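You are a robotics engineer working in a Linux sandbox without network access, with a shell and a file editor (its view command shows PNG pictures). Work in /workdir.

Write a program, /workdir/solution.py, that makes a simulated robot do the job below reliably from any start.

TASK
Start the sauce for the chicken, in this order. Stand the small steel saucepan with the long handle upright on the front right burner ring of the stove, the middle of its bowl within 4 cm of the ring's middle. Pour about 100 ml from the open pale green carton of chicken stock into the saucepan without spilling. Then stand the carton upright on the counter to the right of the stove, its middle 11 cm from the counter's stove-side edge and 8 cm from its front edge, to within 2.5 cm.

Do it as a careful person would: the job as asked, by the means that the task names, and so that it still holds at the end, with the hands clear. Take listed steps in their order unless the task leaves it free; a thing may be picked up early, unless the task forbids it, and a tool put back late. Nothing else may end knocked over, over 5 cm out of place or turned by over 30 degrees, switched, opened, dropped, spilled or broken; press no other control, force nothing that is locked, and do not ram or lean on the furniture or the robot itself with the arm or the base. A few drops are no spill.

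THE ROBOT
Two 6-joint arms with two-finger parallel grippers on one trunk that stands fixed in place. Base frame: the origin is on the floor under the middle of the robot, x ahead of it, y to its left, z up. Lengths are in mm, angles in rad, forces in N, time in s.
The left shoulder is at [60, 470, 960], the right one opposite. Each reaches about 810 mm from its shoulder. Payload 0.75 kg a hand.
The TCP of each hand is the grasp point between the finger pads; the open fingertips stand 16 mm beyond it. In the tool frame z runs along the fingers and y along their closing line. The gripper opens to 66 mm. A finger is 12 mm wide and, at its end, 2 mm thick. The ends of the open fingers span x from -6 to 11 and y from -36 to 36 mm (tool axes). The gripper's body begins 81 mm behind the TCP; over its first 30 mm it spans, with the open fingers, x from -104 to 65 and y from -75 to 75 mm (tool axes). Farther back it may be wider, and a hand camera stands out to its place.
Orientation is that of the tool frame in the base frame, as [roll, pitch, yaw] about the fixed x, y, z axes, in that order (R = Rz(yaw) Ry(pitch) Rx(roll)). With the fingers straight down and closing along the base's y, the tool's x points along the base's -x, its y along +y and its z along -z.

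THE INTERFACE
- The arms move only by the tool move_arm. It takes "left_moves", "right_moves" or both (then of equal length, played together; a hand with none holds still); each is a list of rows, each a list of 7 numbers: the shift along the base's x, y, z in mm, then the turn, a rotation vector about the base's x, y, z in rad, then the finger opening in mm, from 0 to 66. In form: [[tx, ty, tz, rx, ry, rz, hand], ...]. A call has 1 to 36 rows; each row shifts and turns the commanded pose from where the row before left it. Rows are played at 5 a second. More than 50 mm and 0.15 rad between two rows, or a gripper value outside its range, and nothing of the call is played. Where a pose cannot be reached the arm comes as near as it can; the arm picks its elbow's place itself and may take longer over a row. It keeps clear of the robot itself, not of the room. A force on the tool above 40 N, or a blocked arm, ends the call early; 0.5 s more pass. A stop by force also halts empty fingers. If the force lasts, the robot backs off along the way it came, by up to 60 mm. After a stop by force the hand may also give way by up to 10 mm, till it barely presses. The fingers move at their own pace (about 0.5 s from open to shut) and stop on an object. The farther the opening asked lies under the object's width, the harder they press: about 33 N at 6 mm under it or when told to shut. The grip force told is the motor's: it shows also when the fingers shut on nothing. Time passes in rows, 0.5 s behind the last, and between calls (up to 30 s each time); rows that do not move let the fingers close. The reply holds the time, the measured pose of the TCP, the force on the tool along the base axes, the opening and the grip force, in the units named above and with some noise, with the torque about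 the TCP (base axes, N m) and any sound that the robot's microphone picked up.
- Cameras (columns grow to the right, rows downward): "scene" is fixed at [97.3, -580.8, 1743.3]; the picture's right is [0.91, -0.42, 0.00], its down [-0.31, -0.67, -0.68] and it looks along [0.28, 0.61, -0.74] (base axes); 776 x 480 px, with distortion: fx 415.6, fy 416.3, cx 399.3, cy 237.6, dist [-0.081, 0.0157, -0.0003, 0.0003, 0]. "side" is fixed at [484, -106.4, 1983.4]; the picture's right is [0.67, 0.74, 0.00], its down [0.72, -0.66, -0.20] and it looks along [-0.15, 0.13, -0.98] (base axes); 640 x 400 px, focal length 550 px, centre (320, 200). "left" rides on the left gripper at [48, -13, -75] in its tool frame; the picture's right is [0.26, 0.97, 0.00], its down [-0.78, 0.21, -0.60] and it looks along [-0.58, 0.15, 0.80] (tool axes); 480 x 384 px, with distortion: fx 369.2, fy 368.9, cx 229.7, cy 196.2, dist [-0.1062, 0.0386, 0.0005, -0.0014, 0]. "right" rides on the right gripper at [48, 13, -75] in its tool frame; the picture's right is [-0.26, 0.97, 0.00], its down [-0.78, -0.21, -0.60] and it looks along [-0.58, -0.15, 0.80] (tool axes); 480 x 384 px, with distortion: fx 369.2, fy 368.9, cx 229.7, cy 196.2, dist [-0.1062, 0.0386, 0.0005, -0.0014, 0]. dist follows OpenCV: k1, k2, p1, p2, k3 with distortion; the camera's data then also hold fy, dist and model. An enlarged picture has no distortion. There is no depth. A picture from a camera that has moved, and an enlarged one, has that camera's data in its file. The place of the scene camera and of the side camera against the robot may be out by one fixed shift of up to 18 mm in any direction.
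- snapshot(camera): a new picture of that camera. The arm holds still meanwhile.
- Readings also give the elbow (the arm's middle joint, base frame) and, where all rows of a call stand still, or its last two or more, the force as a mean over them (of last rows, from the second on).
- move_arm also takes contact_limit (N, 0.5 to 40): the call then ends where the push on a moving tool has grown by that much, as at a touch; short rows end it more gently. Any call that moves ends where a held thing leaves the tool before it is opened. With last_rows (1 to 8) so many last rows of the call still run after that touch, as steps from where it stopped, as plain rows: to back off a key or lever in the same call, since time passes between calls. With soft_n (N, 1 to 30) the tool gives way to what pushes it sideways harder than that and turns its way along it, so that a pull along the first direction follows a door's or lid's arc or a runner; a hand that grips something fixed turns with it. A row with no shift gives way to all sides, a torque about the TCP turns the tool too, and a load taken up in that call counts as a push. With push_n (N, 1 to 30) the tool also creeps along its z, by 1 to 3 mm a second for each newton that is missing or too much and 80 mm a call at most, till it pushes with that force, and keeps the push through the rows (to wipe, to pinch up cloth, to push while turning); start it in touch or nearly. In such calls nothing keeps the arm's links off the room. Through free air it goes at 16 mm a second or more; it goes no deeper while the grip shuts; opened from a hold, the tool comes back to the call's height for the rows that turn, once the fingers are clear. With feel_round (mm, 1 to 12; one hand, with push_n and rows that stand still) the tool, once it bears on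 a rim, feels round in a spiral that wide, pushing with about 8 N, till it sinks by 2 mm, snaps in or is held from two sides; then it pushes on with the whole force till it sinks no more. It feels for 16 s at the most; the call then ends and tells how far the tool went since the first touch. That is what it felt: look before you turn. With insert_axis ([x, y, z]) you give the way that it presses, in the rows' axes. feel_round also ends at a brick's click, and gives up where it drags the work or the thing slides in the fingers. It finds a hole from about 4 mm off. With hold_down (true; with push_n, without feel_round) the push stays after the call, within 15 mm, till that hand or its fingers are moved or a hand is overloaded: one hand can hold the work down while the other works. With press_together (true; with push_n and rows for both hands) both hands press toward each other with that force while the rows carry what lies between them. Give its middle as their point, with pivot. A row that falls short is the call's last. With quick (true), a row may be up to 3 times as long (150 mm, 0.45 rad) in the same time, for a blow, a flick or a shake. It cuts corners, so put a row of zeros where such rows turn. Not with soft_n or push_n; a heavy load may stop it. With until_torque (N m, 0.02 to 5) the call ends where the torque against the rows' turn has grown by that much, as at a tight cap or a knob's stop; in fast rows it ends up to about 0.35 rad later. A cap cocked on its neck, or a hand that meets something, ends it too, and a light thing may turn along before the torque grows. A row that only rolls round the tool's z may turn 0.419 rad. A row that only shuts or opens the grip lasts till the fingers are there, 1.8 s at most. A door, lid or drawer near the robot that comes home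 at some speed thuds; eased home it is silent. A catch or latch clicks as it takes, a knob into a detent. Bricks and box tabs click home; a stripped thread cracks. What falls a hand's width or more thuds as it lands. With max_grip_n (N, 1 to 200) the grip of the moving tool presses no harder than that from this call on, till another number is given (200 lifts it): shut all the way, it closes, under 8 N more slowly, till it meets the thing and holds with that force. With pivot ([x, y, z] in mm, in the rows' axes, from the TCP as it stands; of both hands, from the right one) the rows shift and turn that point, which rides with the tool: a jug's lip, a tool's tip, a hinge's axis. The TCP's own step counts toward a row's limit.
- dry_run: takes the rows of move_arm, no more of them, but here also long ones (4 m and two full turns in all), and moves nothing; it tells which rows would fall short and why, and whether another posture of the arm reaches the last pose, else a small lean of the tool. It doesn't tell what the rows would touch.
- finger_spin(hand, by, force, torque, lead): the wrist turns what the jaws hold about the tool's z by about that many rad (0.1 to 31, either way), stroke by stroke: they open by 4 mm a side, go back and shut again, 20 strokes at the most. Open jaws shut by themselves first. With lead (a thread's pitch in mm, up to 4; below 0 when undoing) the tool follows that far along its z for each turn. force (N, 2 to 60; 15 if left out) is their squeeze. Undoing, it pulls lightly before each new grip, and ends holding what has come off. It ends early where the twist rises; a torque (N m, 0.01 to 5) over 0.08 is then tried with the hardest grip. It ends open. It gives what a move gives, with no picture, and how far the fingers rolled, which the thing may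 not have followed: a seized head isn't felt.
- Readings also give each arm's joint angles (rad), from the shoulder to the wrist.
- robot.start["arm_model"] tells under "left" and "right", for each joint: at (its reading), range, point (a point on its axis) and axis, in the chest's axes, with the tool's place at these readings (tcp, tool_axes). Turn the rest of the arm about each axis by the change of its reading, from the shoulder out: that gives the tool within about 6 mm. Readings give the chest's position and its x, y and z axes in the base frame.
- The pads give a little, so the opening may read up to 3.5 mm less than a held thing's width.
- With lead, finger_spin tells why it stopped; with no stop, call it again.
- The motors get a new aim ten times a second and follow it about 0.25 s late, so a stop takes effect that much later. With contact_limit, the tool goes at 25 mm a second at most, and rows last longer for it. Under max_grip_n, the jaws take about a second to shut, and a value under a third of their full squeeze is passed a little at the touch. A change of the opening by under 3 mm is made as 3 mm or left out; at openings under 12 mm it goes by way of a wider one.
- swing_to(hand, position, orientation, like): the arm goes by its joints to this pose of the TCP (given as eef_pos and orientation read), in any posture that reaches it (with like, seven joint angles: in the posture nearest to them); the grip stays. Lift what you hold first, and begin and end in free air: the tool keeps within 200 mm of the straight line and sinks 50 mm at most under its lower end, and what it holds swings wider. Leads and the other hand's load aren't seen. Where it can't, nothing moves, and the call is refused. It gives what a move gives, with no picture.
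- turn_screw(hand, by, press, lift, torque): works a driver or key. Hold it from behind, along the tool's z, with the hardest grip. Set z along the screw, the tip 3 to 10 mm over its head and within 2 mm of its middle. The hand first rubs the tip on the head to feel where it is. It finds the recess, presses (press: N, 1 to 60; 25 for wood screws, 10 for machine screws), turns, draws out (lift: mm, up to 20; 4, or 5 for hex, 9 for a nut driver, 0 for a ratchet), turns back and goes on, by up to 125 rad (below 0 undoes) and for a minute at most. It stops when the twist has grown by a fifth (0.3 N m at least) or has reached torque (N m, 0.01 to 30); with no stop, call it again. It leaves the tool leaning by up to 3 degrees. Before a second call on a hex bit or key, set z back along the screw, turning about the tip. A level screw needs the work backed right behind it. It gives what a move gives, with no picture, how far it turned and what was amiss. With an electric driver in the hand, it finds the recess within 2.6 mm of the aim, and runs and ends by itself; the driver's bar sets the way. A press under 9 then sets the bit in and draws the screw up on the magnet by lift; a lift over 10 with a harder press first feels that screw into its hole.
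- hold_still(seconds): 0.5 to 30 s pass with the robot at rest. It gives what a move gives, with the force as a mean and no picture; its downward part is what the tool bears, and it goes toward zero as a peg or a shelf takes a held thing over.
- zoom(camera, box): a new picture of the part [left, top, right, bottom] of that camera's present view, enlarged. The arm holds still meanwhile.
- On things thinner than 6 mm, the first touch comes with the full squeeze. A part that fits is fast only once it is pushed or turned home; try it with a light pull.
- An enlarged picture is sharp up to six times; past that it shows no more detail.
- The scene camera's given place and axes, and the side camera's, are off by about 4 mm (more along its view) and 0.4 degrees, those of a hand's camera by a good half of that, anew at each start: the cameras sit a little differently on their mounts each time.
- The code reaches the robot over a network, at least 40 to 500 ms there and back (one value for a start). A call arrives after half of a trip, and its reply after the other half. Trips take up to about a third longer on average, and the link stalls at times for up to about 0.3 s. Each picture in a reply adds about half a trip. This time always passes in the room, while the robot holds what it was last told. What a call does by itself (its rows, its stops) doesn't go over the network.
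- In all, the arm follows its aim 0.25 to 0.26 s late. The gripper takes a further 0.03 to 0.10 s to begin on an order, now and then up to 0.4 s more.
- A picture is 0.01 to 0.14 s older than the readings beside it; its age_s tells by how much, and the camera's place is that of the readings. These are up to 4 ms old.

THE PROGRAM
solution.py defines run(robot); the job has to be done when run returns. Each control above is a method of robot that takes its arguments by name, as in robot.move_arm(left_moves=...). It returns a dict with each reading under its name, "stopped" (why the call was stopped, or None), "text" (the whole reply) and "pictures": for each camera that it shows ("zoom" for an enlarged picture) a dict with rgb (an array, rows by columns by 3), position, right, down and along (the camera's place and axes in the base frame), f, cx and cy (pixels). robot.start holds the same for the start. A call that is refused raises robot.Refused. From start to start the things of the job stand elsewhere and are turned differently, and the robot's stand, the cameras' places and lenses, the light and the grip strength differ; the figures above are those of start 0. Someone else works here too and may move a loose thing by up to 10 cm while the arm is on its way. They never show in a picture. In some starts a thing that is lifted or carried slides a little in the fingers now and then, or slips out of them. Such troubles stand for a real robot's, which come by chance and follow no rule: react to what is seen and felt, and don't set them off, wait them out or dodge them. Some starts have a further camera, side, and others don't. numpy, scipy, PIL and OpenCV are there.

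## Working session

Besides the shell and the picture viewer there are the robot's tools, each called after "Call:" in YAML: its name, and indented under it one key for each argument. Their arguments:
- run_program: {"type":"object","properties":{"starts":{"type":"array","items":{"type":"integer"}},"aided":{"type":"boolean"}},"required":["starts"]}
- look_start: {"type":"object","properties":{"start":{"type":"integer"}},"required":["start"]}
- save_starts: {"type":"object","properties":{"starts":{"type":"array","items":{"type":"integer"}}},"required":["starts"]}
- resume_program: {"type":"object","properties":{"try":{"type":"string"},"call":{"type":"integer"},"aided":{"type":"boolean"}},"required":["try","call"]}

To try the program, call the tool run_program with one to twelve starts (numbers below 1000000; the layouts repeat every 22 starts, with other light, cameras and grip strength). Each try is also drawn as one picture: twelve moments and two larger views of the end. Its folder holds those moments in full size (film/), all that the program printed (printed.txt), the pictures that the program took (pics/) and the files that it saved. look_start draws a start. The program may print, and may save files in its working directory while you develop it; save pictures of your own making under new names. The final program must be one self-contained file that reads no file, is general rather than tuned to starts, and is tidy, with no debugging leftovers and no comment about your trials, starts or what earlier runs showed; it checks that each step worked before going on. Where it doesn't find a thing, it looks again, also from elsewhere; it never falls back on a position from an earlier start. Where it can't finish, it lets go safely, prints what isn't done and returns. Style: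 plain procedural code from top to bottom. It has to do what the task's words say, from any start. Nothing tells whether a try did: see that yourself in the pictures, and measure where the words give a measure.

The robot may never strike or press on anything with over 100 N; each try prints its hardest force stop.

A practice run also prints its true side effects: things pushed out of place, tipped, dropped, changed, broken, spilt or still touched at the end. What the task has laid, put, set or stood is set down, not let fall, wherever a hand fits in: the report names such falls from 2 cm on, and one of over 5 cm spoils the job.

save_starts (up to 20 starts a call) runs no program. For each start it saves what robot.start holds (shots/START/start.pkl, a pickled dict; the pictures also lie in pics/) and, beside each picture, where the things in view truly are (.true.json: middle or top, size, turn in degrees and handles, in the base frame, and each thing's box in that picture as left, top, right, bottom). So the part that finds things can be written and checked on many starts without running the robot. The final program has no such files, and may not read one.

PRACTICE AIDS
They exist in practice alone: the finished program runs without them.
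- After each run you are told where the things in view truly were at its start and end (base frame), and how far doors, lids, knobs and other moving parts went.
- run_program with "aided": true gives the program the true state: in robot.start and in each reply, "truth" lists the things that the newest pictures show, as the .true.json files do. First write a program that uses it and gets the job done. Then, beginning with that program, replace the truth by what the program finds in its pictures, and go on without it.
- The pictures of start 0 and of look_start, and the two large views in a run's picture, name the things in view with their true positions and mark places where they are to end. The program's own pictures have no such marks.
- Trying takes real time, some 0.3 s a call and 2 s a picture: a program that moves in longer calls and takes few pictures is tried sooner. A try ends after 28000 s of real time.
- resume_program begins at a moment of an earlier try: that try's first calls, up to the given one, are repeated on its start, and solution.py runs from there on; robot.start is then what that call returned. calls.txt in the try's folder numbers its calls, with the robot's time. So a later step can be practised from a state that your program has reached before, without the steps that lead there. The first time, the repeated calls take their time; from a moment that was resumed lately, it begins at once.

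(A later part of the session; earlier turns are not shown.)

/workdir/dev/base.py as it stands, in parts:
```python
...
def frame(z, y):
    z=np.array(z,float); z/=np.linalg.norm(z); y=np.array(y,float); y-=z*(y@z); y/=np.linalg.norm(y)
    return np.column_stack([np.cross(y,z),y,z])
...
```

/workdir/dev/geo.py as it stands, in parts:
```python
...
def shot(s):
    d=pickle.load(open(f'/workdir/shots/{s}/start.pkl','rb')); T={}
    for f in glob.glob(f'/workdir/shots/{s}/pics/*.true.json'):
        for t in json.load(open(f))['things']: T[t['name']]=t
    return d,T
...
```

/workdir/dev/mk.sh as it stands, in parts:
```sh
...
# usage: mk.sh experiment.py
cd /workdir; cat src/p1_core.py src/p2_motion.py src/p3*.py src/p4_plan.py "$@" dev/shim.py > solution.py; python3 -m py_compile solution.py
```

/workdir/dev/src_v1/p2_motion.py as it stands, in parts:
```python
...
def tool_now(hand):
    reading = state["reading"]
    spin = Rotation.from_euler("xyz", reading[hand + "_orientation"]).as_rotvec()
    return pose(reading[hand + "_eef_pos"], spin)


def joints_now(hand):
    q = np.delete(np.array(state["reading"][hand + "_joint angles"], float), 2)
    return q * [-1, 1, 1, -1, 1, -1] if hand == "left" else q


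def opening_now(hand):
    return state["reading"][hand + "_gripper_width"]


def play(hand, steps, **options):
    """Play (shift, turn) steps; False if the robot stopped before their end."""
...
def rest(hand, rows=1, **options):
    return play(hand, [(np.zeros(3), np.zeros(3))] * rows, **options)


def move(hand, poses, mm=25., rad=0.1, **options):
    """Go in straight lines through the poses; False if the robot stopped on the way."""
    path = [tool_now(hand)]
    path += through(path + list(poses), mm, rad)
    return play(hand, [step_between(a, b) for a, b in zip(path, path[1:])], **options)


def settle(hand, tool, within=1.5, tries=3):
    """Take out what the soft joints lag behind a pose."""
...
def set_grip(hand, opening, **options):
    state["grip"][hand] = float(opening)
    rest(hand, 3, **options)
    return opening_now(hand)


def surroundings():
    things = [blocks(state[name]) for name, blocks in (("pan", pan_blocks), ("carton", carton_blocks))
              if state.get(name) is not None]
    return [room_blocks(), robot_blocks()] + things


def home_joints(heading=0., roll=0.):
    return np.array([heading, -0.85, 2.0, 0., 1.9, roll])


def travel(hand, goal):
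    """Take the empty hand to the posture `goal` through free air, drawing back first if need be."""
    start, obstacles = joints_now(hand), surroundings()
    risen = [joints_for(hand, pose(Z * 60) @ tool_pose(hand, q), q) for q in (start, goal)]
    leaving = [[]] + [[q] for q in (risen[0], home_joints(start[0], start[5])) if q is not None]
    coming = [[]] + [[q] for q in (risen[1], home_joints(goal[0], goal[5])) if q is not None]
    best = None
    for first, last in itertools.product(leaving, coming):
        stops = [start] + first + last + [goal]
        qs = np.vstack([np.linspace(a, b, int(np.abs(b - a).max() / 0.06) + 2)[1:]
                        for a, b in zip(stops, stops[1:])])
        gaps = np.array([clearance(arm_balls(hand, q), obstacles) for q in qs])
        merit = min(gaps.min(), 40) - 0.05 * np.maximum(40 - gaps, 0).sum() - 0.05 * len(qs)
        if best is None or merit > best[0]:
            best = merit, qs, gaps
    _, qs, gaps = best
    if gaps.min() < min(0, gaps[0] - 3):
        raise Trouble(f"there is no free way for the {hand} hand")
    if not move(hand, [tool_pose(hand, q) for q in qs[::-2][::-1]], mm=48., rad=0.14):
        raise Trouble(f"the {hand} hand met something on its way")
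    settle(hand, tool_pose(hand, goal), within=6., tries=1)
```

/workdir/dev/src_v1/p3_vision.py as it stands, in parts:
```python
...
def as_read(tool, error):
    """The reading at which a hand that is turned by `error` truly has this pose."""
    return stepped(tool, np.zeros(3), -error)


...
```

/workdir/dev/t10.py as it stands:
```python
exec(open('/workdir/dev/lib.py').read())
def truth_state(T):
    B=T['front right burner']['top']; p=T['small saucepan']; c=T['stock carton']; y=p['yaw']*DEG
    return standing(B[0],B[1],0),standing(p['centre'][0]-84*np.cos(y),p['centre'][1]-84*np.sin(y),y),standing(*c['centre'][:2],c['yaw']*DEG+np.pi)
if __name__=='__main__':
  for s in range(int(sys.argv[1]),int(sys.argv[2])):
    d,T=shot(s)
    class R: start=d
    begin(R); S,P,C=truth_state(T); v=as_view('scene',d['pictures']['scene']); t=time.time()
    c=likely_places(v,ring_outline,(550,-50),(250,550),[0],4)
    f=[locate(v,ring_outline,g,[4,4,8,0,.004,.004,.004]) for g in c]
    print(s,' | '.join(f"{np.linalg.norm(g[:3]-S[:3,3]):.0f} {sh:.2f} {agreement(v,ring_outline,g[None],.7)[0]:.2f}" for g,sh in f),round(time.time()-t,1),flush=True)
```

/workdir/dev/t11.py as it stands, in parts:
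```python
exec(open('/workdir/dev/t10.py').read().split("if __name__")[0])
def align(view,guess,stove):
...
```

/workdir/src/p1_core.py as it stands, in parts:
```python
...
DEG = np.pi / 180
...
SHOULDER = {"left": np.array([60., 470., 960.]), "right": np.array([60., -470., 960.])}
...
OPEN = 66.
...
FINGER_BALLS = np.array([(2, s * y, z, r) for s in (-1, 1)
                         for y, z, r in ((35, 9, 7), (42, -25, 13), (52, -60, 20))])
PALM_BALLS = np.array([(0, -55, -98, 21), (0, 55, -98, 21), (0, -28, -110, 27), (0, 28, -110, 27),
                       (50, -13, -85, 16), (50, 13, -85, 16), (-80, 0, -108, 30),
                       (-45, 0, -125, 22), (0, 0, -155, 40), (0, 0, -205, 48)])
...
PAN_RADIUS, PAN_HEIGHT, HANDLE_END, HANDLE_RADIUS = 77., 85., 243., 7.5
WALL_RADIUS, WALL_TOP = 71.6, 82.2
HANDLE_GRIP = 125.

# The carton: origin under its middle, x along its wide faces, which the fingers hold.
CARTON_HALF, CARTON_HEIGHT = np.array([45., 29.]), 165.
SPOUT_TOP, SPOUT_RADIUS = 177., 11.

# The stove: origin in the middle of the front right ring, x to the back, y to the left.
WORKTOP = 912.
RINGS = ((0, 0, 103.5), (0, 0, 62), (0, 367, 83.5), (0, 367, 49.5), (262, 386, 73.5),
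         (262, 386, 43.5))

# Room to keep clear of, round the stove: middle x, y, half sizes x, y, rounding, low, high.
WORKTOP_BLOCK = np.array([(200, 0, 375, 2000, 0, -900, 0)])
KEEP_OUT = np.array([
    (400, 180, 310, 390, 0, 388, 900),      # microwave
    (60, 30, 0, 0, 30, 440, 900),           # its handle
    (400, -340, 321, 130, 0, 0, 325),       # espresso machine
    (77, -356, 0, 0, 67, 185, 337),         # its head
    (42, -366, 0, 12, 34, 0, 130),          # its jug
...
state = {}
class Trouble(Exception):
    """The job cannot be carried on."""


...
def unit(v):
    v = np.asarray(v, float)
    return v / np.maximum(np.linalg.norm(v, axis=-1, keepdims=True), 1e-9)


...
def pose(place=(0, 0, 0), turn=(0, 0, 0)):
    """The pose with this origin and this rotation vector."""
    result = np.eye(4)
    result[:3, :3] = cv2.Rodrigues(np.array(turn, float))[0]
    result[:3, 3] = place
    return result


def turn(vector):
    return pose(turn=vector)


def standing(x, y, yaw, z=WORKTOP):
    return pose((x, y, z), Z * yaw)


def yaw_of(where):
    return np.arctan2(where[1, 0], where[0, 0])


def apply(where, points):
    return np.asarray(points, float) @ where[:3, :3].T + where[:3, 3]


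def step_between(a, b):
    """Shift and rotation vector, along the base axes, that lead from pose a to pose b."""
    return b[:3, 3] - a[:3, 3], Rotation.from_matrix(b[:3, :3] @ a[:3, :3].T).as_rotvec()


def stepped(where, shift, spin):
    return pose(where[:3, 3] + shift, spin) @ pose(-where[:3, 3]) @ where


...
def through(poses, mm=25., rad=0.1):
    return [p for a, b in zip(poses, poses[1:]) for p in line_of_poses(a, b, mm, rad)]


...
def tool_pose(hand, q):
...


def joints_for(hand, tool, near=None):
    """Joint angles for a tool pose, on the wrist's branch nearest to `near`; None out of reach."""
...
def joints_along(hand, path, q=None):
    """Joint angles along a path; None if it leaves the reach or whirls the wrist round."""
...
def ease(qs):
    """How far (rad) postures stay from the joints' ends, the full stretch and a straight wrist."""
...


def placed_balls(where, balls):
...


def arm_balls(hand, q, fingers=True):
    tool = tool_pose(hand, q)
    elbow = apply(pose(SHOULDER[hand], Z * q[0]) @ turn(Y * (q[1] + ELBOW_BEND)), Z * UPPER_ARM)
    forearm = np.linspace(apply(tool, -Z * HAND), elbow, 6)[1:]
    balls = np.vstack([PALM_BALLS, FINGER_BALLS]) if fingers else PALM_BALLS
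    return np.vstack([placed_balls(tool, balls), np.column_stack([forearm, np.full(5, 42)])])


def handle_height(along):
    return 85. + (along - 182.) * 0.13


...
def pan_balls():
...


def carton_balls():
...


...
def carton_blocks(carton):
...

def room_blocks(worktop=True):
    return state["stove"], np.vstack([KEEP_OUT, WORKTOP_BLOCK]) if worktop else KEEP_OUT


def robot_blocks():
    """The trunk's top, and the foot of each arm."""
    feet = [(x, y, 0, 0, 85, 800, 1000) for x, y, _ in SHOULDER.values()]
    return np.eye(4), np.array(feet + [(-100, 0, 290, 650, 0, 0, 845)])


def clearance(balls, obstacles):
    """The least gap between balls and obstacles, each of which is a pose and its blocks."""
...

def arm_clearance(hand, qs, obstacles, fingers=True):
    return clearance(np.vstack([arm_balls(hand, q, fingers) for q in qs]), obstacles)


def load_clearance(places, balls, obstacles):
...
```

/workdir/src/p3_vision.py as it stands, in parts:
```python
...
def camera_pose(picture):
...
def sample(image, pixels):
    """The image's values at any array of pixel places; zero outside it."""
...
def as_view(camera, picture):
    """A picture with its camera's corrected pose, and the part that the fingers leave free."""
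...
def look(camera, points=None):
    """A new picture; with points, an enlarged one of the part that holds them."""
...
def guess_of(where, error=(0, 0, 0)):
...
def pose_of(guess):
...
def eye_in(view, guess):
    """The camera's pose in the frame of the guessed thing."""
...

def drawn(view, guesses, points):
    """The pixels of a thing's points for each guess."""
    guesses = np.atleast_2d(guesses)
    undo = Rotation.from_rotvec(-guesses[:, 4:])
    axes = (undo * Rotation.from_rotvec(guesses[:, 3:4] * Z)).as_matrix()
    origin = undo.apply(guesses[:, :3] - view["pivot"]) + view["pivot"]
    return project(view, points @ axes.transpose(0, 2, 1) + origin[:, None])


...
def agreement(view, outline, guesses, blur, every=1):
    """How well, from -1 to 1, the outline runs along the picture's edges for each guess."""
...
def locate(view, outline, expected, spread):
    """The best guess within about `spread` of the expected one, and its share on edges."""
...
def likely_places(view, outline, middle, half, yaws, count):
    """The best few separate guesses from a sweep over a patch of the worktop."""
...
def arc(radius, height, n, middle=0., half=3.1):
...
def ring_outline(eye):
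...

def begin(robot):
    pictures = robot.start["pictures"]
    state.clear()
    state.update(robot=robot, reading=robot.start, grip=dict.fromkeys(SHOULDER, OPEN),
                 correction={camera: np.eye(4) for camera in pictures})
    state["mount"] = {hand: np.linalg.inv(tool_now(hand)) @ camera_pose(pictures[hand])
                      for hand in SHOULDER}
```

View /workdir/dev/m1.png

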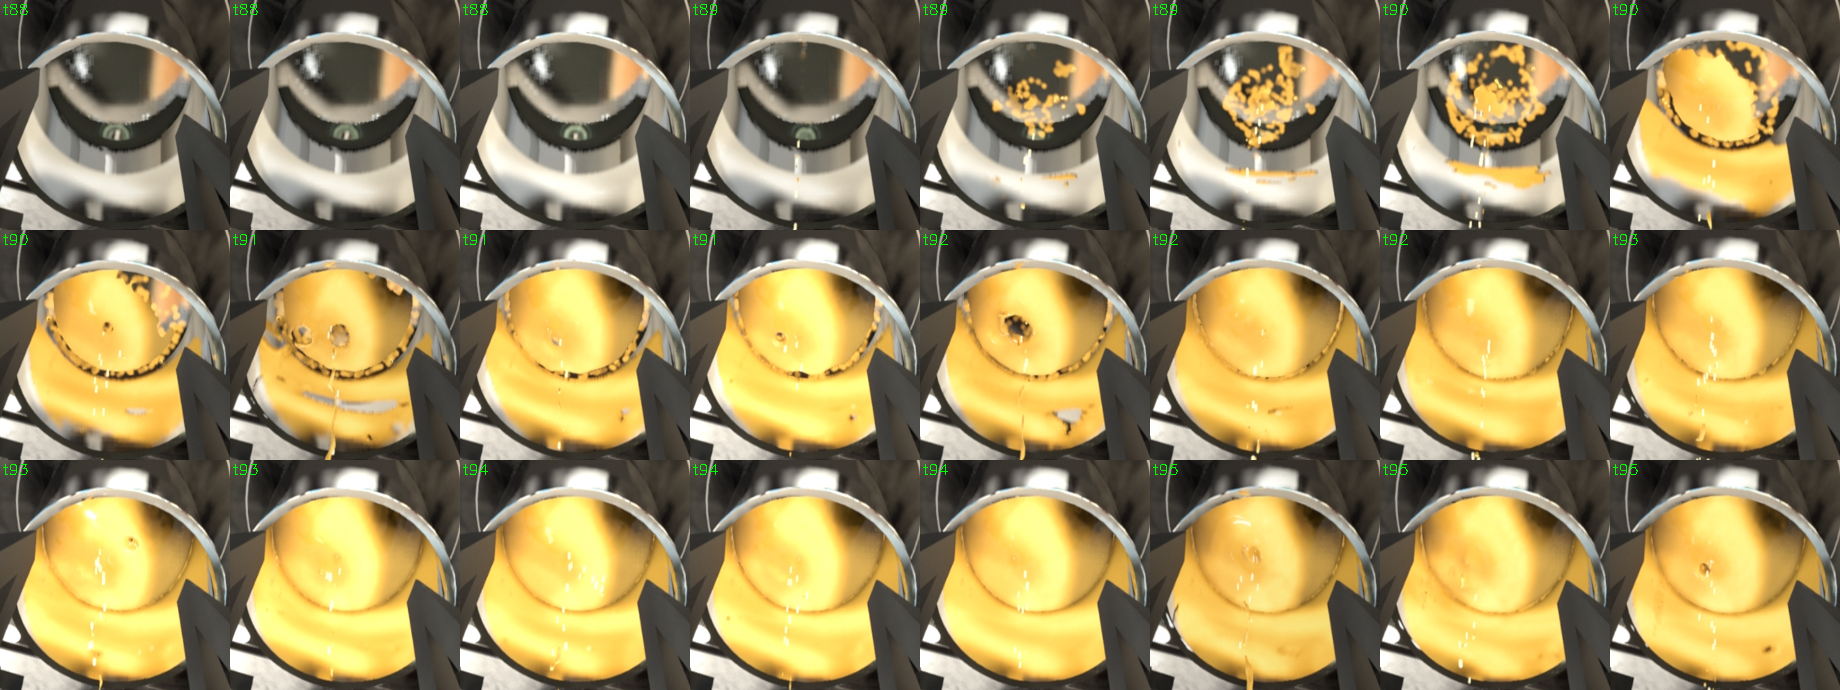

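```bash
cd /workdir; python3 - <<'E'
s=open('src/p1_core.py').read()
s=s.replace('''HANDLE_GRIP = 125.
''','''FLOOR_RADIUS, FLOOR_HEIGHT = 70.5, 5.8
HANDLE_GRIP = 125.
''')
s=s.replace('''SPOUT_TOP, SPOUT_RADIUS = 177., 11.
''','''SPOUT_TOP, SPOUT_RADIUS = 177., 11.
CAVITY, LIP_DEPTH = np.array([88., 56., 163.]), 20.5
''')
s=s.replace('''         (262, 386, 43.5))
''','''         (262, 386, 43.5))
COUNTER_CORNER = np.array([-160., -200.])

# The job. Things are carried LIFT above the worktop; the carton is gripped anew at STAGE.
CARTON_PLACE = COUNTER_CORNER + (80, -110)
WANTED_ML = 100.
LIFT = 27.
STAGE = COUNTER_CORNER + (60, -62)
''')
s=s.replace('''    """The job cannot be carried on."""''','''    """A step did not work."""''')
s=s.replace('''def room_blocks(worktop=True):
    return state["stove"], np.vstack([KEEP_OUT, WORKTOP_BLOCK]) if worktop else KEEP_OUT


def robot_blocks():
    """The trunk's top, and the foot of each arm."""
    feet = [(x, y, 0, 0, 85, 800, 1000) for x, y, _ in SHOULDER.values()]
    return np.eye(4), np.array(feet + [(-100, 0, 290, 650, 0, 0, 845)])
''','''def surroundings(but=None, worktop=True):
    """The obstacles; whatever has not been found is taken to be anywhere."""
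    feet = [(x, y, 0, 0, 85, 800, 1000) for x, y, _ in SHOULDER.values()]
    obstacles = [(np.eye(4), np.array(feet + [(-100, 0, 290, 650, 0, 0, 845)]))]
    if state["stove"] is None:
        return obstacles + [(np.eye(4), np.array([(800, 0, 500, 2000, 0, 0, 2000)]))]
    obstacles.append((state["stove"], np.vstack([KEEP_OUT] + [WORKTOP_BLOCK] * worktop)))
    for name, blocks in (("pan", pan_blocks), ("carton", carton_blocks)):
        if state[name] is None:
            obstacles.append((state["stove"], WORKTOP_BLOCK + (0, 0, 0, 0, 0, 0, SPOUT_TOP)))
        elif name != but:
            obstacles.append(blocks(state[name]))
    return obstacles
''')
s=s.replace('''def arm_balls(hand, q, fingers=True):''','''def arm_balls(hand, q):''').replace('''    balls = np.vstack([PALM_BALLS, FINGER_BALLS]) if fingers else PALM_BALLS
    return np.vstack([placed_balls(tool, balls), np.column_stack([forearm, np.full(5, 42)])])''','''    return np.vstack([placed_balls(tool, PALM_BALLS), placed_balls(tool, FINGER_BALLS),
                      np.column_stack([forearm, np.full(5, 42)])])''')
s=s.replace('''def arm_clearance(hand, qs, obstacles, fingers=True):
    return clearance(np.vstack([arm_balls(hand, q, fingers) for q in qs]), obstacles)''','''def arm_clearance(hand, qs, obstacles):
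    return clearance(np.vstack([arm_balls(hand, q) for q in qs]), obstacles)''')
s=s.replace('''def yaw_of(where):''','''def on_stove(place, yaw=0.):
    """An upright pose given in the stove's frame."""
    return state["stove"] @ standing(*place, yaw, 0)


def apart(a, b):
    return np.linalg.norm(a[:2, 3] - b[:2, 3])


def yaw_of(where):''')
open('src/p1_core.py','w').write(s)

s=open('src/p2_motion.py').read()
a=s.index("def surroundings():"); b=s.index("def home_joints")
s=s[:a]+s[b:]
s=s.replace('''    settle(hand, tool_pose(hand, goal), within=6., tries=1)
''','''    settle(hand, tool_pose(hand, goal), within=6., tries=1)


def draw_back():
    for hand in SHOULDER:
        if np.abs(joints_now(hand) - home_joints()).max() > 0.15:
            travel(hand, home_joints())
''')
open('src/p2_motion.py','w').write(s)

s=open('src/p3_vision.py').read()
s=s[:s.index("def begin(robot)")]
s=s.replace('''def drawn(view, guesses''','''def as_read(guess, offset):
    """The reading at which the hand truly has the pose `offset` in the guessed thing's frame."""
    return stepped(pose_of(guess) @ offset, np.zeros(3), -guess[4:])


def drawn(view, guesses''')
open('src/p3_vision.py','w').write(s)
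E
cat > src/p4_plan.py <<'E'
# ---------------------------------------------------------------- choosing views, grips and ways
# A grip is the tool's pose in a thing's frame. Hovers are shifts of the grip, in that frame, from
# which the hand looks at the thing before it comes straight down.

def plan_view(hand, target, headings, slopes, distances, obstacles=()):
    """A posture from which the hand's camera looks at a point; earlier choices are preferred."""
    obstacles = surroundings() + list(obstacles)
    above_fingers = turn(np.cross(unit((0.03, -0.12, 1)), Z)) @ np.linalg.inv(state["mount"][hand])
    options = []
    for choice in itertools.product(*map(enumerate, (headings, slopes, distances))):
        ranks, (heading, slope, distance) = zip(*choice)
        sight = pose(target, Z * heading * DEG) @ turn(Y * (90 + slope) * DEG) @ pose(-Z * distance)
        for roll in np.arange(-3, 4) * 0.5:
            q = joints_for(hand, sight @ turn(Z * (roll - np.pi / 2)) @ above_fingers)
            if q is not None:
                cost = 0.3 * sum(ranks) + 0.15 * abs(roll) + 6 * max(0, 0.25 - ease(q[None]))
                options.append((cost, q))
    for _, q in sorted(options, key=lambda option: option[0]):
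        if arm_clearance(hand, [q], obstacles) > 30:
            return q
    return None


def handle_grips():
    """Grips on the pan's handle with their hovers and costs; slanting ones let it droop least."""
    grips = []
    for pitch, roll, flip in itertools.product((45, 55, 30, 15, 0, -15, -30, -45),
                                               (0, -15, 15, -30, 30), (0, 180)):
        if flip or pitch >= 30:
            grip = (pose((HANDLE_GRIP, 0, handle_height(HANDLE_GRIP)), X * roll * DEG)
                    @ turn(Y * (180 + pitch) * DEG) @ turn(Z * flip * DEG))
            grips.append((abs(abs(pitch) - 45) / 50 + abs(roll) / 40, grip, [(0, 0, 100), (0, 0, 50)]))
    return grips


def carton_grips(pitch, along, height):
    """A grip on the carton's wide faces, pitched down, with its choices of hovers and costs."""
    grip, rise = pose((along, 0, height), Y * (90 + pitch) * DEG), SPOUT_TOP + 15 - height
    return [(cost, grip, [(back, side, rise + 25), (-4, 0, rise)]) for cost, back, side in
            ((0, -50, 25), (0, -50, -25), (0.3, -20, 25), (0.3, -20, -25), (0.6, 10, 0))]


def shifting_grips():
    return [(cost + abs(pitch - 50) / 40, grip, hovers) for pitch in (50, 35, 65, 80)
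            for cost, grip, hovers in carton_grips(pitch, 10, 137)]


def pouring_grips():
    return carton_grips(18, -12, 100)


def tilted_carton(pan, heading, tilt):
    """The carton's pose as it tilts to its left; from 40 degrees on its lip is over the pan."""
    angles = np.array([0, 25, 45, 55, 65, 80]) * DEG
    back = np.interp(tilt, angles, [125, 85, 38, 27, 25, 25])
    height = np.interp(tilt, angles, [210, 210, 200, 186, 174, 158])
    return (standing(*pan[:2, 3], heading) @ pose((-6, -back, height), -X * tilt)
            @ pose((0, -SPOUT_RADIUS, -SPOUT_TOP)))


def pouring_goals(pan):
    """The easiest headings to pour from, each as a cost and the carton's poses as it tilts."""
    grip, obstacles, goals = pouring_grips()[0][1], surroundings(but="carton"), []
    for heading in np.arange(-48, 80, 6) * DEG:
        places = [tilted_carton(pan, heading, tilt * DEG) for tilt in range(0, 113, 8)]
        qs = joints_along("right", [place @ grip for place in places])
        if qs is not None:
            gap = min(arm_clearance("right", qs, obstacles),
                      load_clearance(places, carton_balls(), obstacles))
            if gap > 6:
                goals.append((8 * max(0, 0.35 - ease(qs)) + max(0, 25 - gap) / 8, places))
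    return sorted(goals, key=lambda goal: goal[0])[:5]


def standing_goals(place, costs, rise):
    """Goals at a place in the stove's frame, for yaws in degrees with their costs."""
    return [(cost, [pose(Z * z) @ on_stove(place, yaw * DEG) for z in (0, rise / 2, rise)])
            for yaw, cost in costs]


def way_between(start, end, turned, lead, bow):
    """Poses of a lifted thing: with lead 1 it turns first, with -1 last; it bows to the robot."""
    way = []
    for s in np.linspace(0, 1, 17):
        spin, shift = s + lead * min(s, 1 - s), s - lead * min(s, 1 - s)
        x, y = start[:2, 3] + shift * (end - start)[:2, 3] - (bow * np.sin(np.pi * s), 0)
        way.append(standing(x, y, yaw_of(start) + spin * turned, WORKTOP + LIFT))
    return way


def plan_move(name, starts, grips, goals, hands=("right",), q=None):
    """The easiest way to take a thing from one of its poses to one of the goals; None if none."""
    balls = pan_balls() if name == "pan" else carton_balls()
    obstacles, ways = surroundings(but=name, worktop=False), []
    for start, (cost, ending), lead, bow in itertools.product(starts, goals, (0, 1, -1), (0, 40)):
        at_first = load_clearance([pose(Z * LIFT) @ start], balls, obstacles)
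        for turned in (yaw_of(ending[0]) - yaw_of(start)) % (2 * np.pi) - np.array([0, 2 * np.pi]):
            if abs(turned) < 4.2:
                way = way_between(start, ending[0], turned, lead, bow)
                gap = load_clearance(way, balls, obstacles)
                if gap > min(12, at_first - 2):
                    extra = 0.1 * abs(turned) + bow / 200 + max(0, 45 - gap) / 30
                    ways.append((cost + extra, start, way, ending))
    options = []
    for hand, first, (cost, grip, hovers) in itertools.product(hands, starts, grips):
        approach = [first @ pose(hover) @ grip for hover in hovers] + [first @ grip]
        qs = joints_along(hand, through([approach[0]] + approach, mm=40), q)
        if qs is not None:
            options += [(cost + way_cost, hand, grip, hovers, qs, start, way, ending)
                        for way_cost, start, way, ending in ways if start is first]
    obstacles, best = surroundings(but=name), None
    for cost, hand, grip, hovers, qs, start, way, ending in sorted(options, key=lambda o: o[0]):
        if best and cost >= best["cost"]:
            break
        if joints_for(hand, ending[0] @ grip, qs[-1]) is None:
            continue
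        onward = joints_along(hand, [place @ grip for place in way + ending], qs[-1])
        if onward is not None:
            qs = np.vstack([qs, onward])
            gap = arm_clearance(hand, qs, obstacles)
            cost += 8 * max(0, 0.25 - ease(qs)) + max(0, 35 - gap) / 15
            if gap > 6 and not (best and cost >= best["cost"]):
                best = dict(cost=cost, name=name, hand=hand, grip=grip, hovers=hovers, qs=qs,
                            start=start, way=way, ending=ending)
    return best


def both_ways_round(carton):
    return [carton, carton @ turn(Z * np.pi)]


def plan_pan_to_ring():
    """The handle is left pointing away from the carton's side, and over the stove if it can be."""
    yaws = [(yaw, abs(yaw - 105) / 120) for yaw in (75, 90, 110, 130, 150, 170, 190)]
    return plan_move("pan", [state["pan"]], handle_grips(), standing_goals((0, 0), yaws, 50), SHOULDER)


def plan_pouring(carton, goals):
    return plan_move("carton", both_ways_round(carton), pouring_grips(), goals)


def plan_carton_to_stage(goals):
    """To a pose at the counter's corner from which the carton can be taken for pouring."""
    pours = [(yaw, plan_pouring(on_stove(STAGE, yaw * DEG), goals)) for yaw in range(-30, 61, 15)]
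    yaws = [(yaw, pour["cost"]) for yaw, pour in pours if pour]
    return plan_move("carton", both_ways_round(state["carton"]), shifting_grips(),
                     standing_goals(STAGE, yaws, 55))


def plan_carton_to_place(starts, grips, rise, q=None):
    yaws = [(yaw, abs(yaw) / 150) for yaw in range(-45, 106, 15)]
    return plan_move("carton", starts, grips, standing_goals(CARTON_PLACE, yaws, rise), q=q)


E
cat > src/p5_find.py <<'E'
# ---------------------------------------------------------------- finding things

def spread_in(view, yaw=0.):
    """How far a guess may be off; a hand's camera is less sure of its pose than the fixed one."""
    if view["camera"] == "scene":
        return np.array([4, 4, 2, yaw, 0.001, 0.001, 0.001])
    return np.array([9, 9, 7, yaw, 0.04, 0.04, 0.02])


def box(where, half, height):
    return apply(where, list(itertools.product((-half[0], half[0]), (-half[1], half[1]), (0, height))))


def fit_stove(camera, guess):
    view = look(camera, apply(pose_of(guess), np.vstack(ring_outline(None)) * 1.15))
    spread = np.maximum(spread_in(view), [8, 8, 10, 0, 0.007, 0.007, 0.007])
    guess, share = locate(view, ring_outline, guess, spread)
    if share > 0.3 and camera == "scene":
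        eye = standing(*guess[:2], 0) @ eye_in(view, guess)
        state["correction"][camera] = np.linalg.inv(camera_pose(view)) @ eye
    return guess, share > 0.3


def fit_pan(camera, guess):
    view = look(camera, box(pose_of(guess), (HANDLE_END, HANDLE_END), PAN_HEIGHT))
    guess, _ = locate(view, rim_outline, guess, spread_in(view))
    turned = guess + np.outer(np.arange(240) * 1.5 * DEG, np.eye(7)[3])
    scores = [agreement(view, handle_outline, part, 1.5) for part in np.split(turned, 12)]
    guess, share = locate(view, pan_outline, turned[np.argmax(scores)], spread_in(view, 0.02))
    return guess, share > 0.55


def fit_carton(camera, guess):
    view = look(camera, box(pose_of(guess), CARTON_HALF + 30, SPOUT_TOP + 20))
    guess, share = locate(view, carton_outline, guess, spread_in(view, 0.12))
    return guess, share > 0.65


def lookouts(target):
    """Names cameras to search with, and takes the hands to one viewpoint after another."""
    yield "scene"
    for hand, heading in (("right", 10), ("left", -50), ("right", 40), ("left", -15)):
        q = plan_view(hand, target, heading + np.array([0, -20, 20]), (50, 40, 60), (340, 420, 520, 680))
        if q is not None:
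            travel(hand, q)
            yield hand
            draw_back()
    yield "scene"


def find(name):
    """Search the part of the worktop where a thing can be, and note where it stands."""
    outline, fit, yaws, middle, half = {
        "stove": (ring_outline, fit_stove, [0], (550, -50), (250, 550)),
        "pan": (rim_outline, fit_pan, [0], (0, 160), (200, 360)),
        "carton": (carton_outline, fit_carton, np.arange(12) * np.pi / 12, (-40, -240), (150, 200))}[name]
    patch = standing(*middle, 0) if name == "stove" else on_stove(middle)
    state[name] = None
    for camera in lookouts(patch[:3, 3] + Z * 70):
        view = look(camera, box(patch, np.add(half, 50), SPOUT_TOP))
        for guess in likely_places(view, outline, patch[:2, 3], half, yaws, 3):
            guess, fits = fit(camera, guess)
            if fits:
                state[name] = standing(*guess[:2], guess[3])
                return
    raise Trouble(f"the {name} is not to be seen")


def take_bearings():
    """Measure the stove with the right hand, so that the fixed camera agrees with the arm."""
    places = []
    for heading in (50, 15, 80, -15):
        target = apply(state["stove"], (0, 50, 0))
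        q = plan_view("right", target, heading + np.array([0, -12, 12]), (55, 65, 45), (350, 400, 460))
        if q is not None and len(places) < 2:
            travel("right", q)
            guess, share = locate(look("right"), ring_outline, guess_of(state["stove"]),
                                  [14, 14, 7, 0, 0.05, 0.05, 0.03])
            if share > 0.4:
                places.append(guess[:2])
    if places:
        shift = pose((*np.mean(places, axis=0) - state["stove"][:2, 3], 0))
        eye = camera_pose(state["robot"].start["pictures"]["scene"])
        state["correction"]["scene"] = np.linalg.inv(eye) @ shift @ eye @ state["correction"]["scene"]
        state["stove"] = shift @ state["stove"]
    draw_back()


def calibrate_right_camera():
    """Find how the camera sits on its mount from where it sees its own fingers."""
    mount = state["mount"]["right"]
    view = as_view("right", state["robot"].start["pictures"]["right"])
    view.update(eye=mount, pivot=mount[:3, 3], free=np.ones_like(view["free"]))
    guess, share = locate(view, finger_outline, np.zeros(7), [2.2, 2.2, 2.2, 0, 0.004, 0.004, 0.004])
    if share > 0.45:
        state["correction"]["right"] = np.linalg.inv(mount) @ eye_in(view, guess)


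E
cat > src/p6_handle.py <<'E'
# ---------------------------------------------------------------- taking and setting down

def take(plan):
    """Guide the hand onto the thing by its own camera, and grip it."""
    name, hand, grip = plan["name"], plan["hand"], plan["grip"]
    outline, within, widths = {"pan": (pan_outline, 4., (6, 20)),
                               "carton": (carton_outline, 1.5, (50, 62))}[name]
    travel(hand, plan["qs"][0])
    guess, spread = guess_of(plan["start"]), np.array([10, 10, 7, 0.05, 0.04, 0.04, 0.02])
    for k, hover in enumerate(plan["hovers"] + plan["hovers"][-1:] * 3):
        tool = as_read(guess, pose(hover) @ grip)
        move(hand, [tool])
        settle(hand, tool)
        guess, share = locate(look(hand), outline, guess, spread)
        if share < 0.5 or apart(pose_of(guess), plan["start"]) > 30:
            raise Trouble(f"the {name} is not where it was")
        spread = np.array([5, 5, 4, 0.02, 0.015, 0.015, 0.01])
        miss, spin = step_between(tool_now(hand), as_read(guess, pose(hover) @ grip))
        if k and abs(miss @ pose_of(guess)[:3, 1]) < within and abs(spin[2]) < within / 60:
            break
    state[name], tool = standing(*guess[:2], guess[3]), as_read(guess, grip)
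    state["rise"][hand] = hover[2]
    if not move(hand, [tool], mm=7) or tool_now(hand)[2, 3] > tool[2, 3] + 14:
        raise Trouble(f"the fingers did not come down beside the {name}")
    if not widths[0] < set_grip(hand, 0) < widths[1]:
        raise Trouble(f"the fingers did not close on the {name}")
    state["load"] = dict(name=name, hand=hand, least=widths[0], trail=[],
                         grip=np.linalg.inv(state[name]) @ tool_now(hand))


def load_now():
    return tool_now(state["load"]["hand"]) @ np.linalg.inv(state["load"]["grip"])


def holding():
    return state["load"] is not None and opening_now(state["load"]["hand"]) > state["load"]["least"]


def carry(places, mm=10., rad=0.06):
    """Take the held thing through poses in short calls, each making up for the last one's lag."""
    load = state["load"]
    path = through([load_now()] + list(places), mm, rad)
    for k in range(0, len(path), 4):
        arrived = move(load["hand"], [place @ load["grip"] for place in path[k:k + 4]], 1.5 * mm, 1.5 * rad)
        if not holding():
            raise Trouble(f"the {load['name']} slipped out of the fingers")
        if not arrived:
            raise Trouble(f"the {load['name']} met something on its way")


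def set_down():
    """Lower the held thing until the worktop bears it."""
    hand = state["load"]["hand"]
    heights = [tool_now(hand)[2, 3]]
    while len(heights) < 25 and play(hand, [(-4 * Z, np.zeros(3))]):
        heights.append(tool_now(hand)[2, 3])
        started = heights[0] - heights[-1] > 8 or len(heights) > 7
        if started and len(heights) > 3 and heights[-4] - heights[-1] < 4:
            break
    play(hand, [(6 * Z, np.zeros(3))])
    state[state["load"]["name"]] = standing(*load_now()[:2, 3], yaw_of(load_now()))


def let_go():
    """Set down whatever is held, open the hands and lift them clear."""
    if holding():
        set_down()
    state["load"] = None
    for hand in SHOULDER:
        if state["grip"][hand] < OPEN:
            set_grip(hand, OPEN)
        rise, state["rise"][hand] = state["rise"][hand], 0
        if rise:
            move(hand, [pose(Z * (rise + 8)) @ tool_now(hand)], mm=10)


def shift_thing(plan, what):
    if plan is None:
        raise Trouble(f"there is no way to take {what}")
    take(plan)
    carry(plan["way"])
    settle(plan["hand"], plan["way"][-1] @ state["load"]["grip"], within=3., tries=2)
    let_go()


E
cat > src/p7_pour.py <<'E'
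# ---------------------------------------------------------------- pouring

def capacity(tilt):
    """The ml that stay in the carton at a tilt."""
    heights = np.linspace(0, CAVITY[2], 100)
    surface = LIP_DEPTH * np.sin(tilt) + max(CAVITY[2] * np.cos(tilt), SPOUT_TOP * np.cos(tilt))
    depths = np.clip((surface - heights * np.cos(tilt)) / np.sin(tilt), 0, CAVITY[1])
    return depths.mean() * CAVITY[0] * CAVITY[2] / 1000


def tilt_after(tilt, ml):
    """The tilt at which about so many more ml have left the carton."""
    tilts = tilt + np.linspace(0, 4 * DEG, 21)
    return np.interp(ml, [capacity(tilt) - capacity(t) for t in tilts], tilts)


def tilt_now():
    return np.arccos(load_now()[2, 2])


def watch_pan(guess, spread):
    """A close picture of the pan from the left hand, and the rim's place in it."""
    view = look("left", apply(pose_of(guess), np.vstack([arc(100, PAN_HEIGHT, 12), arc(90, 0, 12)])))
    guess, share = locate(view, rim_outline, guess, spread)
    if share < 0.45 or apart(pose_of(guess), state["pan"]) > 25:
        raise Trouble("the pan is not where it was")
    return view, guess


def yellowness(colours):
    return (colours[..., 1] - colours[..., 2]) / (colours.sum(-1) + 30)


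def floor_tint(view, guess):
    """The yellowness at points of the pan's floor; not a number where the wall hides it."""
    xs, ys = np.meshgrid(*[np.arange(-64., 65, 2)] * 2)
    points = np.column_stack([xs.ravel(), ys.ravel(), np.full(xs.size, FLOOR_HEIGHT + 2)])
    eye = eye_in(view, guess)[:3, 3]
    at_rim = points + (eye - points) * (PAN_HEIGHT - points[:, 2:]) / (eye[2] - points[:, 2:])
    pixels = drawn(view, guess, points)[0]
    seen = ((np.hypot(*points.T[:2]) < 64) & (np.hypot(*at_rim.T[:2]) < WALL_RADIUS - 4)
            & (sample(view["free"], pixels) > 0.99))
    return np.where(seen, yellowness(sample(view["image"], pixels)), np.nan).reshape(xs.shape)


def covered_share(tint, dry):
    """The share of the floor that stock covers, leaving out what mirrored yellow when dry."""
    mirrored = cv2.dilate((np.nan_to_num(dry) > 0.08).astype(np.uint8), np.ones((7, 7))) > 0
    usable = np.isfinite(tint + dry) & ~mirrored
    return (tint[usable] > 0.13).mean()


def stock_level(view, guess):
    """The height of the stock's edge on the far wall: a thin dark line, or a step in colour."""
    eye, heights = eye_in(view, guess)[:3, 3], np.arange(4, 26, 0.2)
    wall = np.array([arc(FLOOR_RADIUS, z, 160, np.arctan2(-eye[1], -eye[0]), 0.8) for z in heights])
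    colours = sample(view["image"], drawn(view, guess, wall.reshape(-1, 3))[0]).reshape(*wall.shape)
    light, tint = np.log(colours[..., 1] + 10), yellowness(colours)
    dip = np.minimum(light[:-14], light[14:]) - light[7:-7]
    drop = (tint[:-14] - tint[14:]) * (tint[:-14] > 0.13)
    score = gaussian_filter1d((np.clip(dip / 0.06, 0, 1) + np.clip(drop / 0.2, 0, 1)).mean(1), 2)
    return heights[7:-7][score.argmax()], score.max()


def pour(heading, guess):
    """Tilt in small steps, watching the pan, until it holds the wanted amount."""
    pan, spread = state["pan"], [3, 3, 2, 0, 0.01, 0.01, 0.005]
    carry([tilted_carton(pan, heading, tilt * DEG) for tilt in range(0, 45, 4)])
    view, guess = watch_pan(guess, spread)
    dry, aim, fills = floor_tint(view, guess), tilt_now(), []
    while state["poured"] < WANTED_ML - 4:
        aim = tilt_after(aim, min(16, max(WANTED_ML - state["poured"], 6)) if fills else 24)
        if aim > 125 * DEG:
            raise Trouble("the carton is empty")
        carry([tilted_carton(pan, heading, aim)], mm=8., rad=0.02)
        rest("right", 20 if fills else 10)
        view, guess = watch_pan(guess, spread)
        share = covered_share(floor_tint(view, guess), dry)
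        if 0.03 < share and (share < 0.85 or not fills):
            fills.append(capacity(tilt_now()) + 45 * share)
        if fills:
            state["poured"] = np.mean(fills) - capacity(tilt_now())


def right_carton(heading):
    """Tilt the carton back along the way it came."""
    tilts = np.arange(tilt_now() - 4 * DEG, 0, -4 * DEG)
    carry([tilted_carton(state["pan"], heading, tilt) for tilt in [*tilts, 0]], mm=12., rad=0.08)


def pour_stock(plan):
    """Pour while the left hand watches the pan, then stand the carton in its place."""
    heading = yaw_of(plan["ending"][0])
    balls = np.vstack([arm_balls("right", q) for q in plan["qs"][::2]])
    swept = np.array([(x, y, 0, 0, r, z - r, z + r) for x, y, z, r in balls])
    busy = [(np.eye(4), swept)] + [carton_blocks(place) for place in plan["ending"]]
    q = plan_view("left", apply(state["pan"], Z * 35), heading / DEG - np.array([85, 65, 105, 45]),
                  (54, 48, 60), (300, 360, 430, 500), busy)
    if q is None:
        raise Trouble("there is no place from which to watch the pan")
    travel("left", q)
    take(plan)
    carry(plan["way"])
    try:
        view = look("left")
        guess, _ = locate(view, rim_outline, guess_of(state["pan"]), spread_in(view))
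        pour(heading, guess)
    finally:
        if holding():
            right_carton(heading)
            onward = None
            if state["poured"] > 0.75 * WANTED_ML:
                grips = [(0, state["load"]["grip"], [])]
                onward = plan_carton_to_place([load_now()], grips, 100, joints_now("right"))
            way = onward["way"] if onward else plan["way"][::-1]
            carry(way)
            settle("right", way[-1] @ state["load"]["grip"], within=2.5, tries=3)
    let_go()


E
cat > src/p8_main.py <<'E'
# ---------------------------------------------------------------- the job

def begin(robot):
    pictures = robot.start["pictures"]
    state.clear()
    state.update(robot=robot, reading=robot.start, stove=None, pan=None, carton=None, load=None,
                 poured=0., grip=dict.fromkeys(SHOULDER, OPEN), rise=dict.fromkeys(SHOULDER, 0),
                 correction={camera: np.eye(4) for camera in pictures})
    state["mount"] = {hand: np.linalg.inv(tool_now(hand)) @ camera_pose(pictures[hand])
                      for hand in SHOULDER}


def steps_left():
    """What is still to do, by the latest look."""
    pan, carton = state["pan"], state["carton"]
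    done = {"stand the pan on the ring": pan is not None and apart(pan, on_stove((0, 0))) < 22,
            "pour the stock": state["poured"] > 0.75 * WANTED_ML,
            "stand the carton in its place": carton is not None and apart(carton, on_stove(CARTON_PLACE)) < 13}
    return [step for step in done if not done[step]]


def look_round():
    draw_back()
    if state["stove"] is None:
        find("stove")
        take_bearings()
    for name in ("pan", "carton"):
        find(name)
        draw_back()


def do_step(step):
    if step == "stand the pan on the ring":
        shift_thing(plan_pan_to_ring(), "the pan to the ring")
    elif step == "pour the stock":
        goals = pouring_goals(state["pan"])
        plan = plan_pouring(state["carton"], goals)
        if plan and (plan["cost"] < 3 or apart(state["carton"], on_stove(STAGE)) < 25):
            pour_stock(plan)
        else:
            shift_thing(plan_carton_to_stage(goals), "the carton for pouring")
    else:
        plan = plan_carton_to_place(both_ways_round(state["carton"]), shifting_grips(), 55)
        shift_thing(plan, "the carton to its place")


def run(robot):
    begin(robot)
    calibrate_right_camera()
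    troubles = 0
    for _ in range(14):
        try:
            look_round()
            if not steps_left():
                print(f"Done: about {state['poured']:.0f} ml are in the pan.")
                return
            do_step(steps_left()[0])
        except (Trouble, robot.Refused) as trouble:
            print(f"Trouble: {trouble}.")
            let_go()
            troubles += 1
            if troubles == 7:
                break
    print("Not done:", "; ".join(steps_left()))
E
cat > dev/t12.py <<'E'
exec(open('/workdir/dev/t10.py').read().split("if __name__")[0])
def gs(p):
    if p is None: return 'NONE'
    z=p['grip'][:3,2]; return f"{p['hand'][0]} c{p['cost']:.1f} z{z.round(1)} e{ease(p['qs']):.2f} g{arm_clearance(p['hand'],p['qs'],surroundings(but=p['name'])):.0f} yaw{yaw_of(p['ending'][0])/DEG:.0f}"
if __name__=='__main__':
  for s in range(int(sys.argv[1]),int(sys.argv[2])):
    d,T=shot(s)
    class R: start=d
    begin(R); S,P,C=truth_state(T); state['stove']=S; t=time.time()
    b=[plan_view("right", apply(S,(0,50,0)), h + np.array([0, -12, 12]), (55, 65, 45), (350, 400, 460)) is not None for h in (50,15,80,-15)]
    state.update(pan=P,carton=C)
    p=plan_pan_to_ring(); t1=time.time()-t; state['pan']=p['ending'][0]
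    goals=pouring_goals(state['pan']); direct=plan_pouring(C,goals); st=plan_carton_to_stage(goals); t2=time.time()-t
    print(s,np.int8(b),'PAN',gs(p),'| dir',direct and round(direct['cost'],1),'| STAGE',gs(st),end=' ')
    if st:
        state['carton']=st['ending'][0]; plan=plan_pouring(state['carton'],goals); heading=yaw_of(plan['ending'][0])
        balls = np.vstack([arm_balls("right", q) for q in plan["qs"][::2]])
        swept = np.array([(x, y, 0, 0, r, z - r, z + r) for x, y, z, r in balls])
        busy = [(np.eye(4), swept)] + [carton_blocks(place) for place in plan["ending"]]
        q = plan_view("left", apply(state["pan"], Z * 35), heading / DEG - np.array([85, 65, 105, 45]),(54, 48, 60), (300, 360, 430, 500), busy)
        eye=None if q is None else ((tool_pose('left',q)@state['mount']['left'])[:3,3]-S[:3,3]).round()
        on=plan_carton_to_place([plan['ending'][0]],[(0,plan['grip'],[])],100,plan['qs'][-len(plan['ending'])])
        print('| POUR',gs(plan).replace('z[ 1.   0.  -0.3]',''),eye,'| ON',gs(on).replace('z[ 1.   0.  -0.3]',''),end=' ')
    print(round(t1),round(t2),round(time.time()-t),flush=True)
E
export OMP_NUM_THREADS=1; python3 dev/t12.py 0 11 > /tmp/o1 2>&1 & python3 dev/t12.py 11 22 > /tmp/o2 2>&1; wait; cat /tmp/o1 /tmp/o2
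```

```text
0 [1 1 1 0] PAN l c1.5 z[ 0.5  0.2 -0.8] e0.30 g55 yaw-170 | dir None | STAGE r c5.7 z[ 0.4  0.  -0.9] e0.49 g17 yaw30 | POUR r c3.4  e0.32 g14 yaw24 [-85. 154. 278.] | ON r c0.9  e0.41 g38 yaw0 1 19 21
1 [1 1 1 1] PAN r c1.9 z[-0.8  0.3 -0.5] e0.24 g47 yaw-170 | dir None | STAGE r c6.1 z[ 0.6  0.  -0.8] e0.28 g10 yaw15 | POUR r c3.4  e0.28 g14 yaw12 [-52. 169. 278.] | ON r c0.9  e0.43 g38 yaw0 0 13 16
2 [1 1 1 0] PAN l c0.1 z[-0.7  0.  -0.7] e0.41 g64 yaw110 | dir None | STAGE r c5.7 z[ 0.4  0.  -0.9] e0.49 g17 yaw30 | POUR r c3.4  e0.32 g14 yaw24 [-85. 154. 278.] | ON r c0.9  e0.41 g38 yaw0 0 17 19
3 [1 1 1 1] PAN l c0.1 z[-0.7  0.  -0.7] e0.61 g66 yaw110 | dir None | STAGE r c5.2 z[ 0.2  0.  -1. ] e0.41 g39 yaw0 | POUR r c3.4  e0.49 g14 yaw0 [-15. 176. 278.] | ON r c1.0  e0.57 g38 yaw-15 0 12 14
4 [1 1 1 0] PAN l c0.1 z[-0.7  0.  -0.7] e0.42 g66 yaw110 | dir None | STAGE r c5.7 z[ 0.4  0.  -0.9] e0.49 g17 yaw30 | POUR r c3.4  e0.32 g14 yaw24 [-85. 154. 278.] | ON r c0.9  e0.41 g38 yaw0 0 12 14
5 [1 1 1 1] PAN l c0.1 z[-0.7  0.  -0.7] e0.61 g66 yaw110 | dir None | STAGE r c5.2 z[ 0.2  0.  -1. ] e0.41 g39 yaw0 | POUR r c3.4  e0.49 g14 yaw0 [-15. 176. 278.] | ON r c1.0  e0.57 g38 yaw-15 0 16 18
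6 [1 1 1 0] PAN l c1.3 z[ 0.5 -0.2 -0.8] e0.23 g55 yaw90 | dir None | STAGE r c5.7 z[ 0.4  0.  -0.9] e0.49 g17 yaw30 | POUR r c3.4  e0.32 g14 yaw24 [-85. 154. 278.] | ON r c0.9  e0.41 g38 yaw0 0 17 20
7 [1 1 1 0] PAN l c1.5 z[ 0.5  0.2 -0.8] e0.30 g55 yaw-170 | dir None | STAGE r c5.7 z[ 0.4  0.  -0.9] e0.49 g17 yaw30 | POUR r c3.4  e0.32 g14 yaw24 [-85. 154. 278.] | ON r c0.9  e0.41 g38 yaw0 1 19 22
8 [1 1 1 0] PAN l c0.1 z[-0.7  0.  -0.7] e0.53 g66 yaw110 | dir None | STAGE r c9.7 z[ 0.6  0.  -0.8] e0.09 g10 yaw15 | POUR r c5.7  e0.17 g13 yaw36 [-116.  133.  278.] | ON r c2.5  e0.26 g13 yaw0 0 4 5
9 [1 1 1 1] PAN l c1.7 z[ 0.3  0.2 -0.9] e0.31 g54 yaw170 | dir None | STAGE r c5.2 z[ 0.2  0.  -1. ] e0.33 g40 yaw15 | POUR r c3.4  e0.50 g14 yaw18 [-69. 162. 278.] | ON r c0.9  e0.50 g38 yaw0 0 20 23
10 [1 1 1 1] PAN r c0.4 z[-0.7  0.  -0.7] e0.44 g63 yaw130 | dir 3.5 | STAGE r c5.3 z[ 0.6  0.  -0.8] e0.45 g52 yaw15 | POUR r c4.5  e0.15 g14 yaw-30 [-74. 278. 355.] | ON r c1.1  e0.22 g38 yaw0 0 10 11
11 [1 1 1 0] PAN l c0.1 z[-0.7  0.  -0.7] e0.59 g66 yaw110 | dir None | STAGE r c5.7 z[ 0.4  0.  -0.9] e0.49 g17 yaw30 | POUR r c3.4  e0.32 g14 yaw24 [-85. 154. 278.] | ON r c0.9  e0.41 g38 yaw0 0 18 21
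12 [1 1 1 0] PAN l c0.1 z[-0.7  0.  -0.7] e0.56 g66 yaw110 | dir None | STAGE r c5.7 z[ 0.4  0.  -0.9] e0.49 g17 yaw30 | POUR r c3.4  e0.32 g14 yaw24 [-85. 154. 278.] | ON r c0.9  e0.41 g38 yaw0 0 19 22
13 [1 1 1 1] PAN r c2.2 z[-0.8  0.3 -0.5] e0.20 g47 yaw-170 | dir None | STAGE r c5.2 z[ 0.2  0.  -1. ] e0.29 g39 yaw0 | POUR r c3.4  e0.57 g14 yaw6 [-34. 173. 278.] | ON r c0.9  e0.45 g38 yaw0 0 14 17
14 [1 1 1 1] PAN r c1.8 z[-0.8  0.3 -0.5] e0.25 g47 yaw-170 | dir None | STAGE r c5.2 z[ 0.2  0.  -1. ] e0.29 g39 yaw0 | POUR r c3.4  e0.57 g14 yaw6 [-34. 173. 278.] | ON r c0.9  e0.45 g38 yaw0 0 14 17
15 [1 1 1 1] PAN l c0.5 z[-0.7 -0.2 -0.7] e0.40 g57 yaw110 | dir 5.7 | STAGE r c5.2 z[ 0.2  0.  -1. ] e0.31 g39 yaw0 | POUR r c3.4  e0.27 g14 yaw0 [-15. 176. 278.] | ON r c1.0  e0.51 g38 yaw-15 0 15 18
16 [1 1 1 0] PAN l c0.4 z[-0.7  0.  -0.7] e0.43 g63 yaw110 | dir None | STAGE r c5.7 z[ 0.4  0.  -0.9] e0.49 g17 yaw30 | POUR r c3.4  e0.32 g14 yaw24 [-85. 154. 278.] | ON r c0.9  e0.41 g38 yaw0 0 18 21
17 [1 1 1 1] PAN l c0.1 z[-0.7  0.  -0.7] e0.62 g66 yaw110 | dir None | STAGE r c5.7 z[ 0.4  0.  -0.9] e0.27 g17 yaw15 | POUR r c3.4  e0.42 g14 yaw18 [-69. 162. 278.] | ON r c0.9  e0.42 g38 yaw0 0 15 18
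18 [1 1 1 0] PAN l c0.1 z[-0.7  0.  -0.7] e0.55 g66 yaw110 | dir None | STAGE r c9.7 z[ 0.6  0.  -0.8] e0.09 g10 yaw15 | POUR r c5.7  e0.17 g13 yaw36 [-116.  133.  278.] | ON r c2.5  e0.26 g13 yaw0 0 4 5
19 [1 1 1 0] PAN l c1.5 z[ 0.5  0.2 -0.8] e0.30 g55 yaw-170 | dir None | STAGE r c5.7 z[ 0.4  0.  -0.9] e0.49 g17 yaw30 | POUR r c3.4  e0.32 g14 yaw24 [-85. 154. 278.] | ON r c0.9  e0.41 g38 yaw0 0 18 20
20 [1 1 1 0] PAN l c0.1 z[-0.7  0.  -0.7] e0.62 g66 yaw110 | dir None | STAGE r c5.7 z[ 0.4  0.  -0.9] e0.49 g17 yaw30 | POUR r c3.4  e0.32 g14 yaw24 [-85. 154. 278.] | ON r c0.9  e0.41 g38 yaw0 0 17 20
21 [1 1 1 0] PAN l c0.1 z[-0.7  0.  -0.7] e0.58 g66 yaw110 | dir None | STAGE r c5.7 z[ 0.4  0.  -0.9] e0.49 g17 yaw30 | POUR r c3.4  e0.32 g14 yaw24 [-85. 154. 278.] | ON r c0.9  e0.41 g38 yaw0 0 17 19
```

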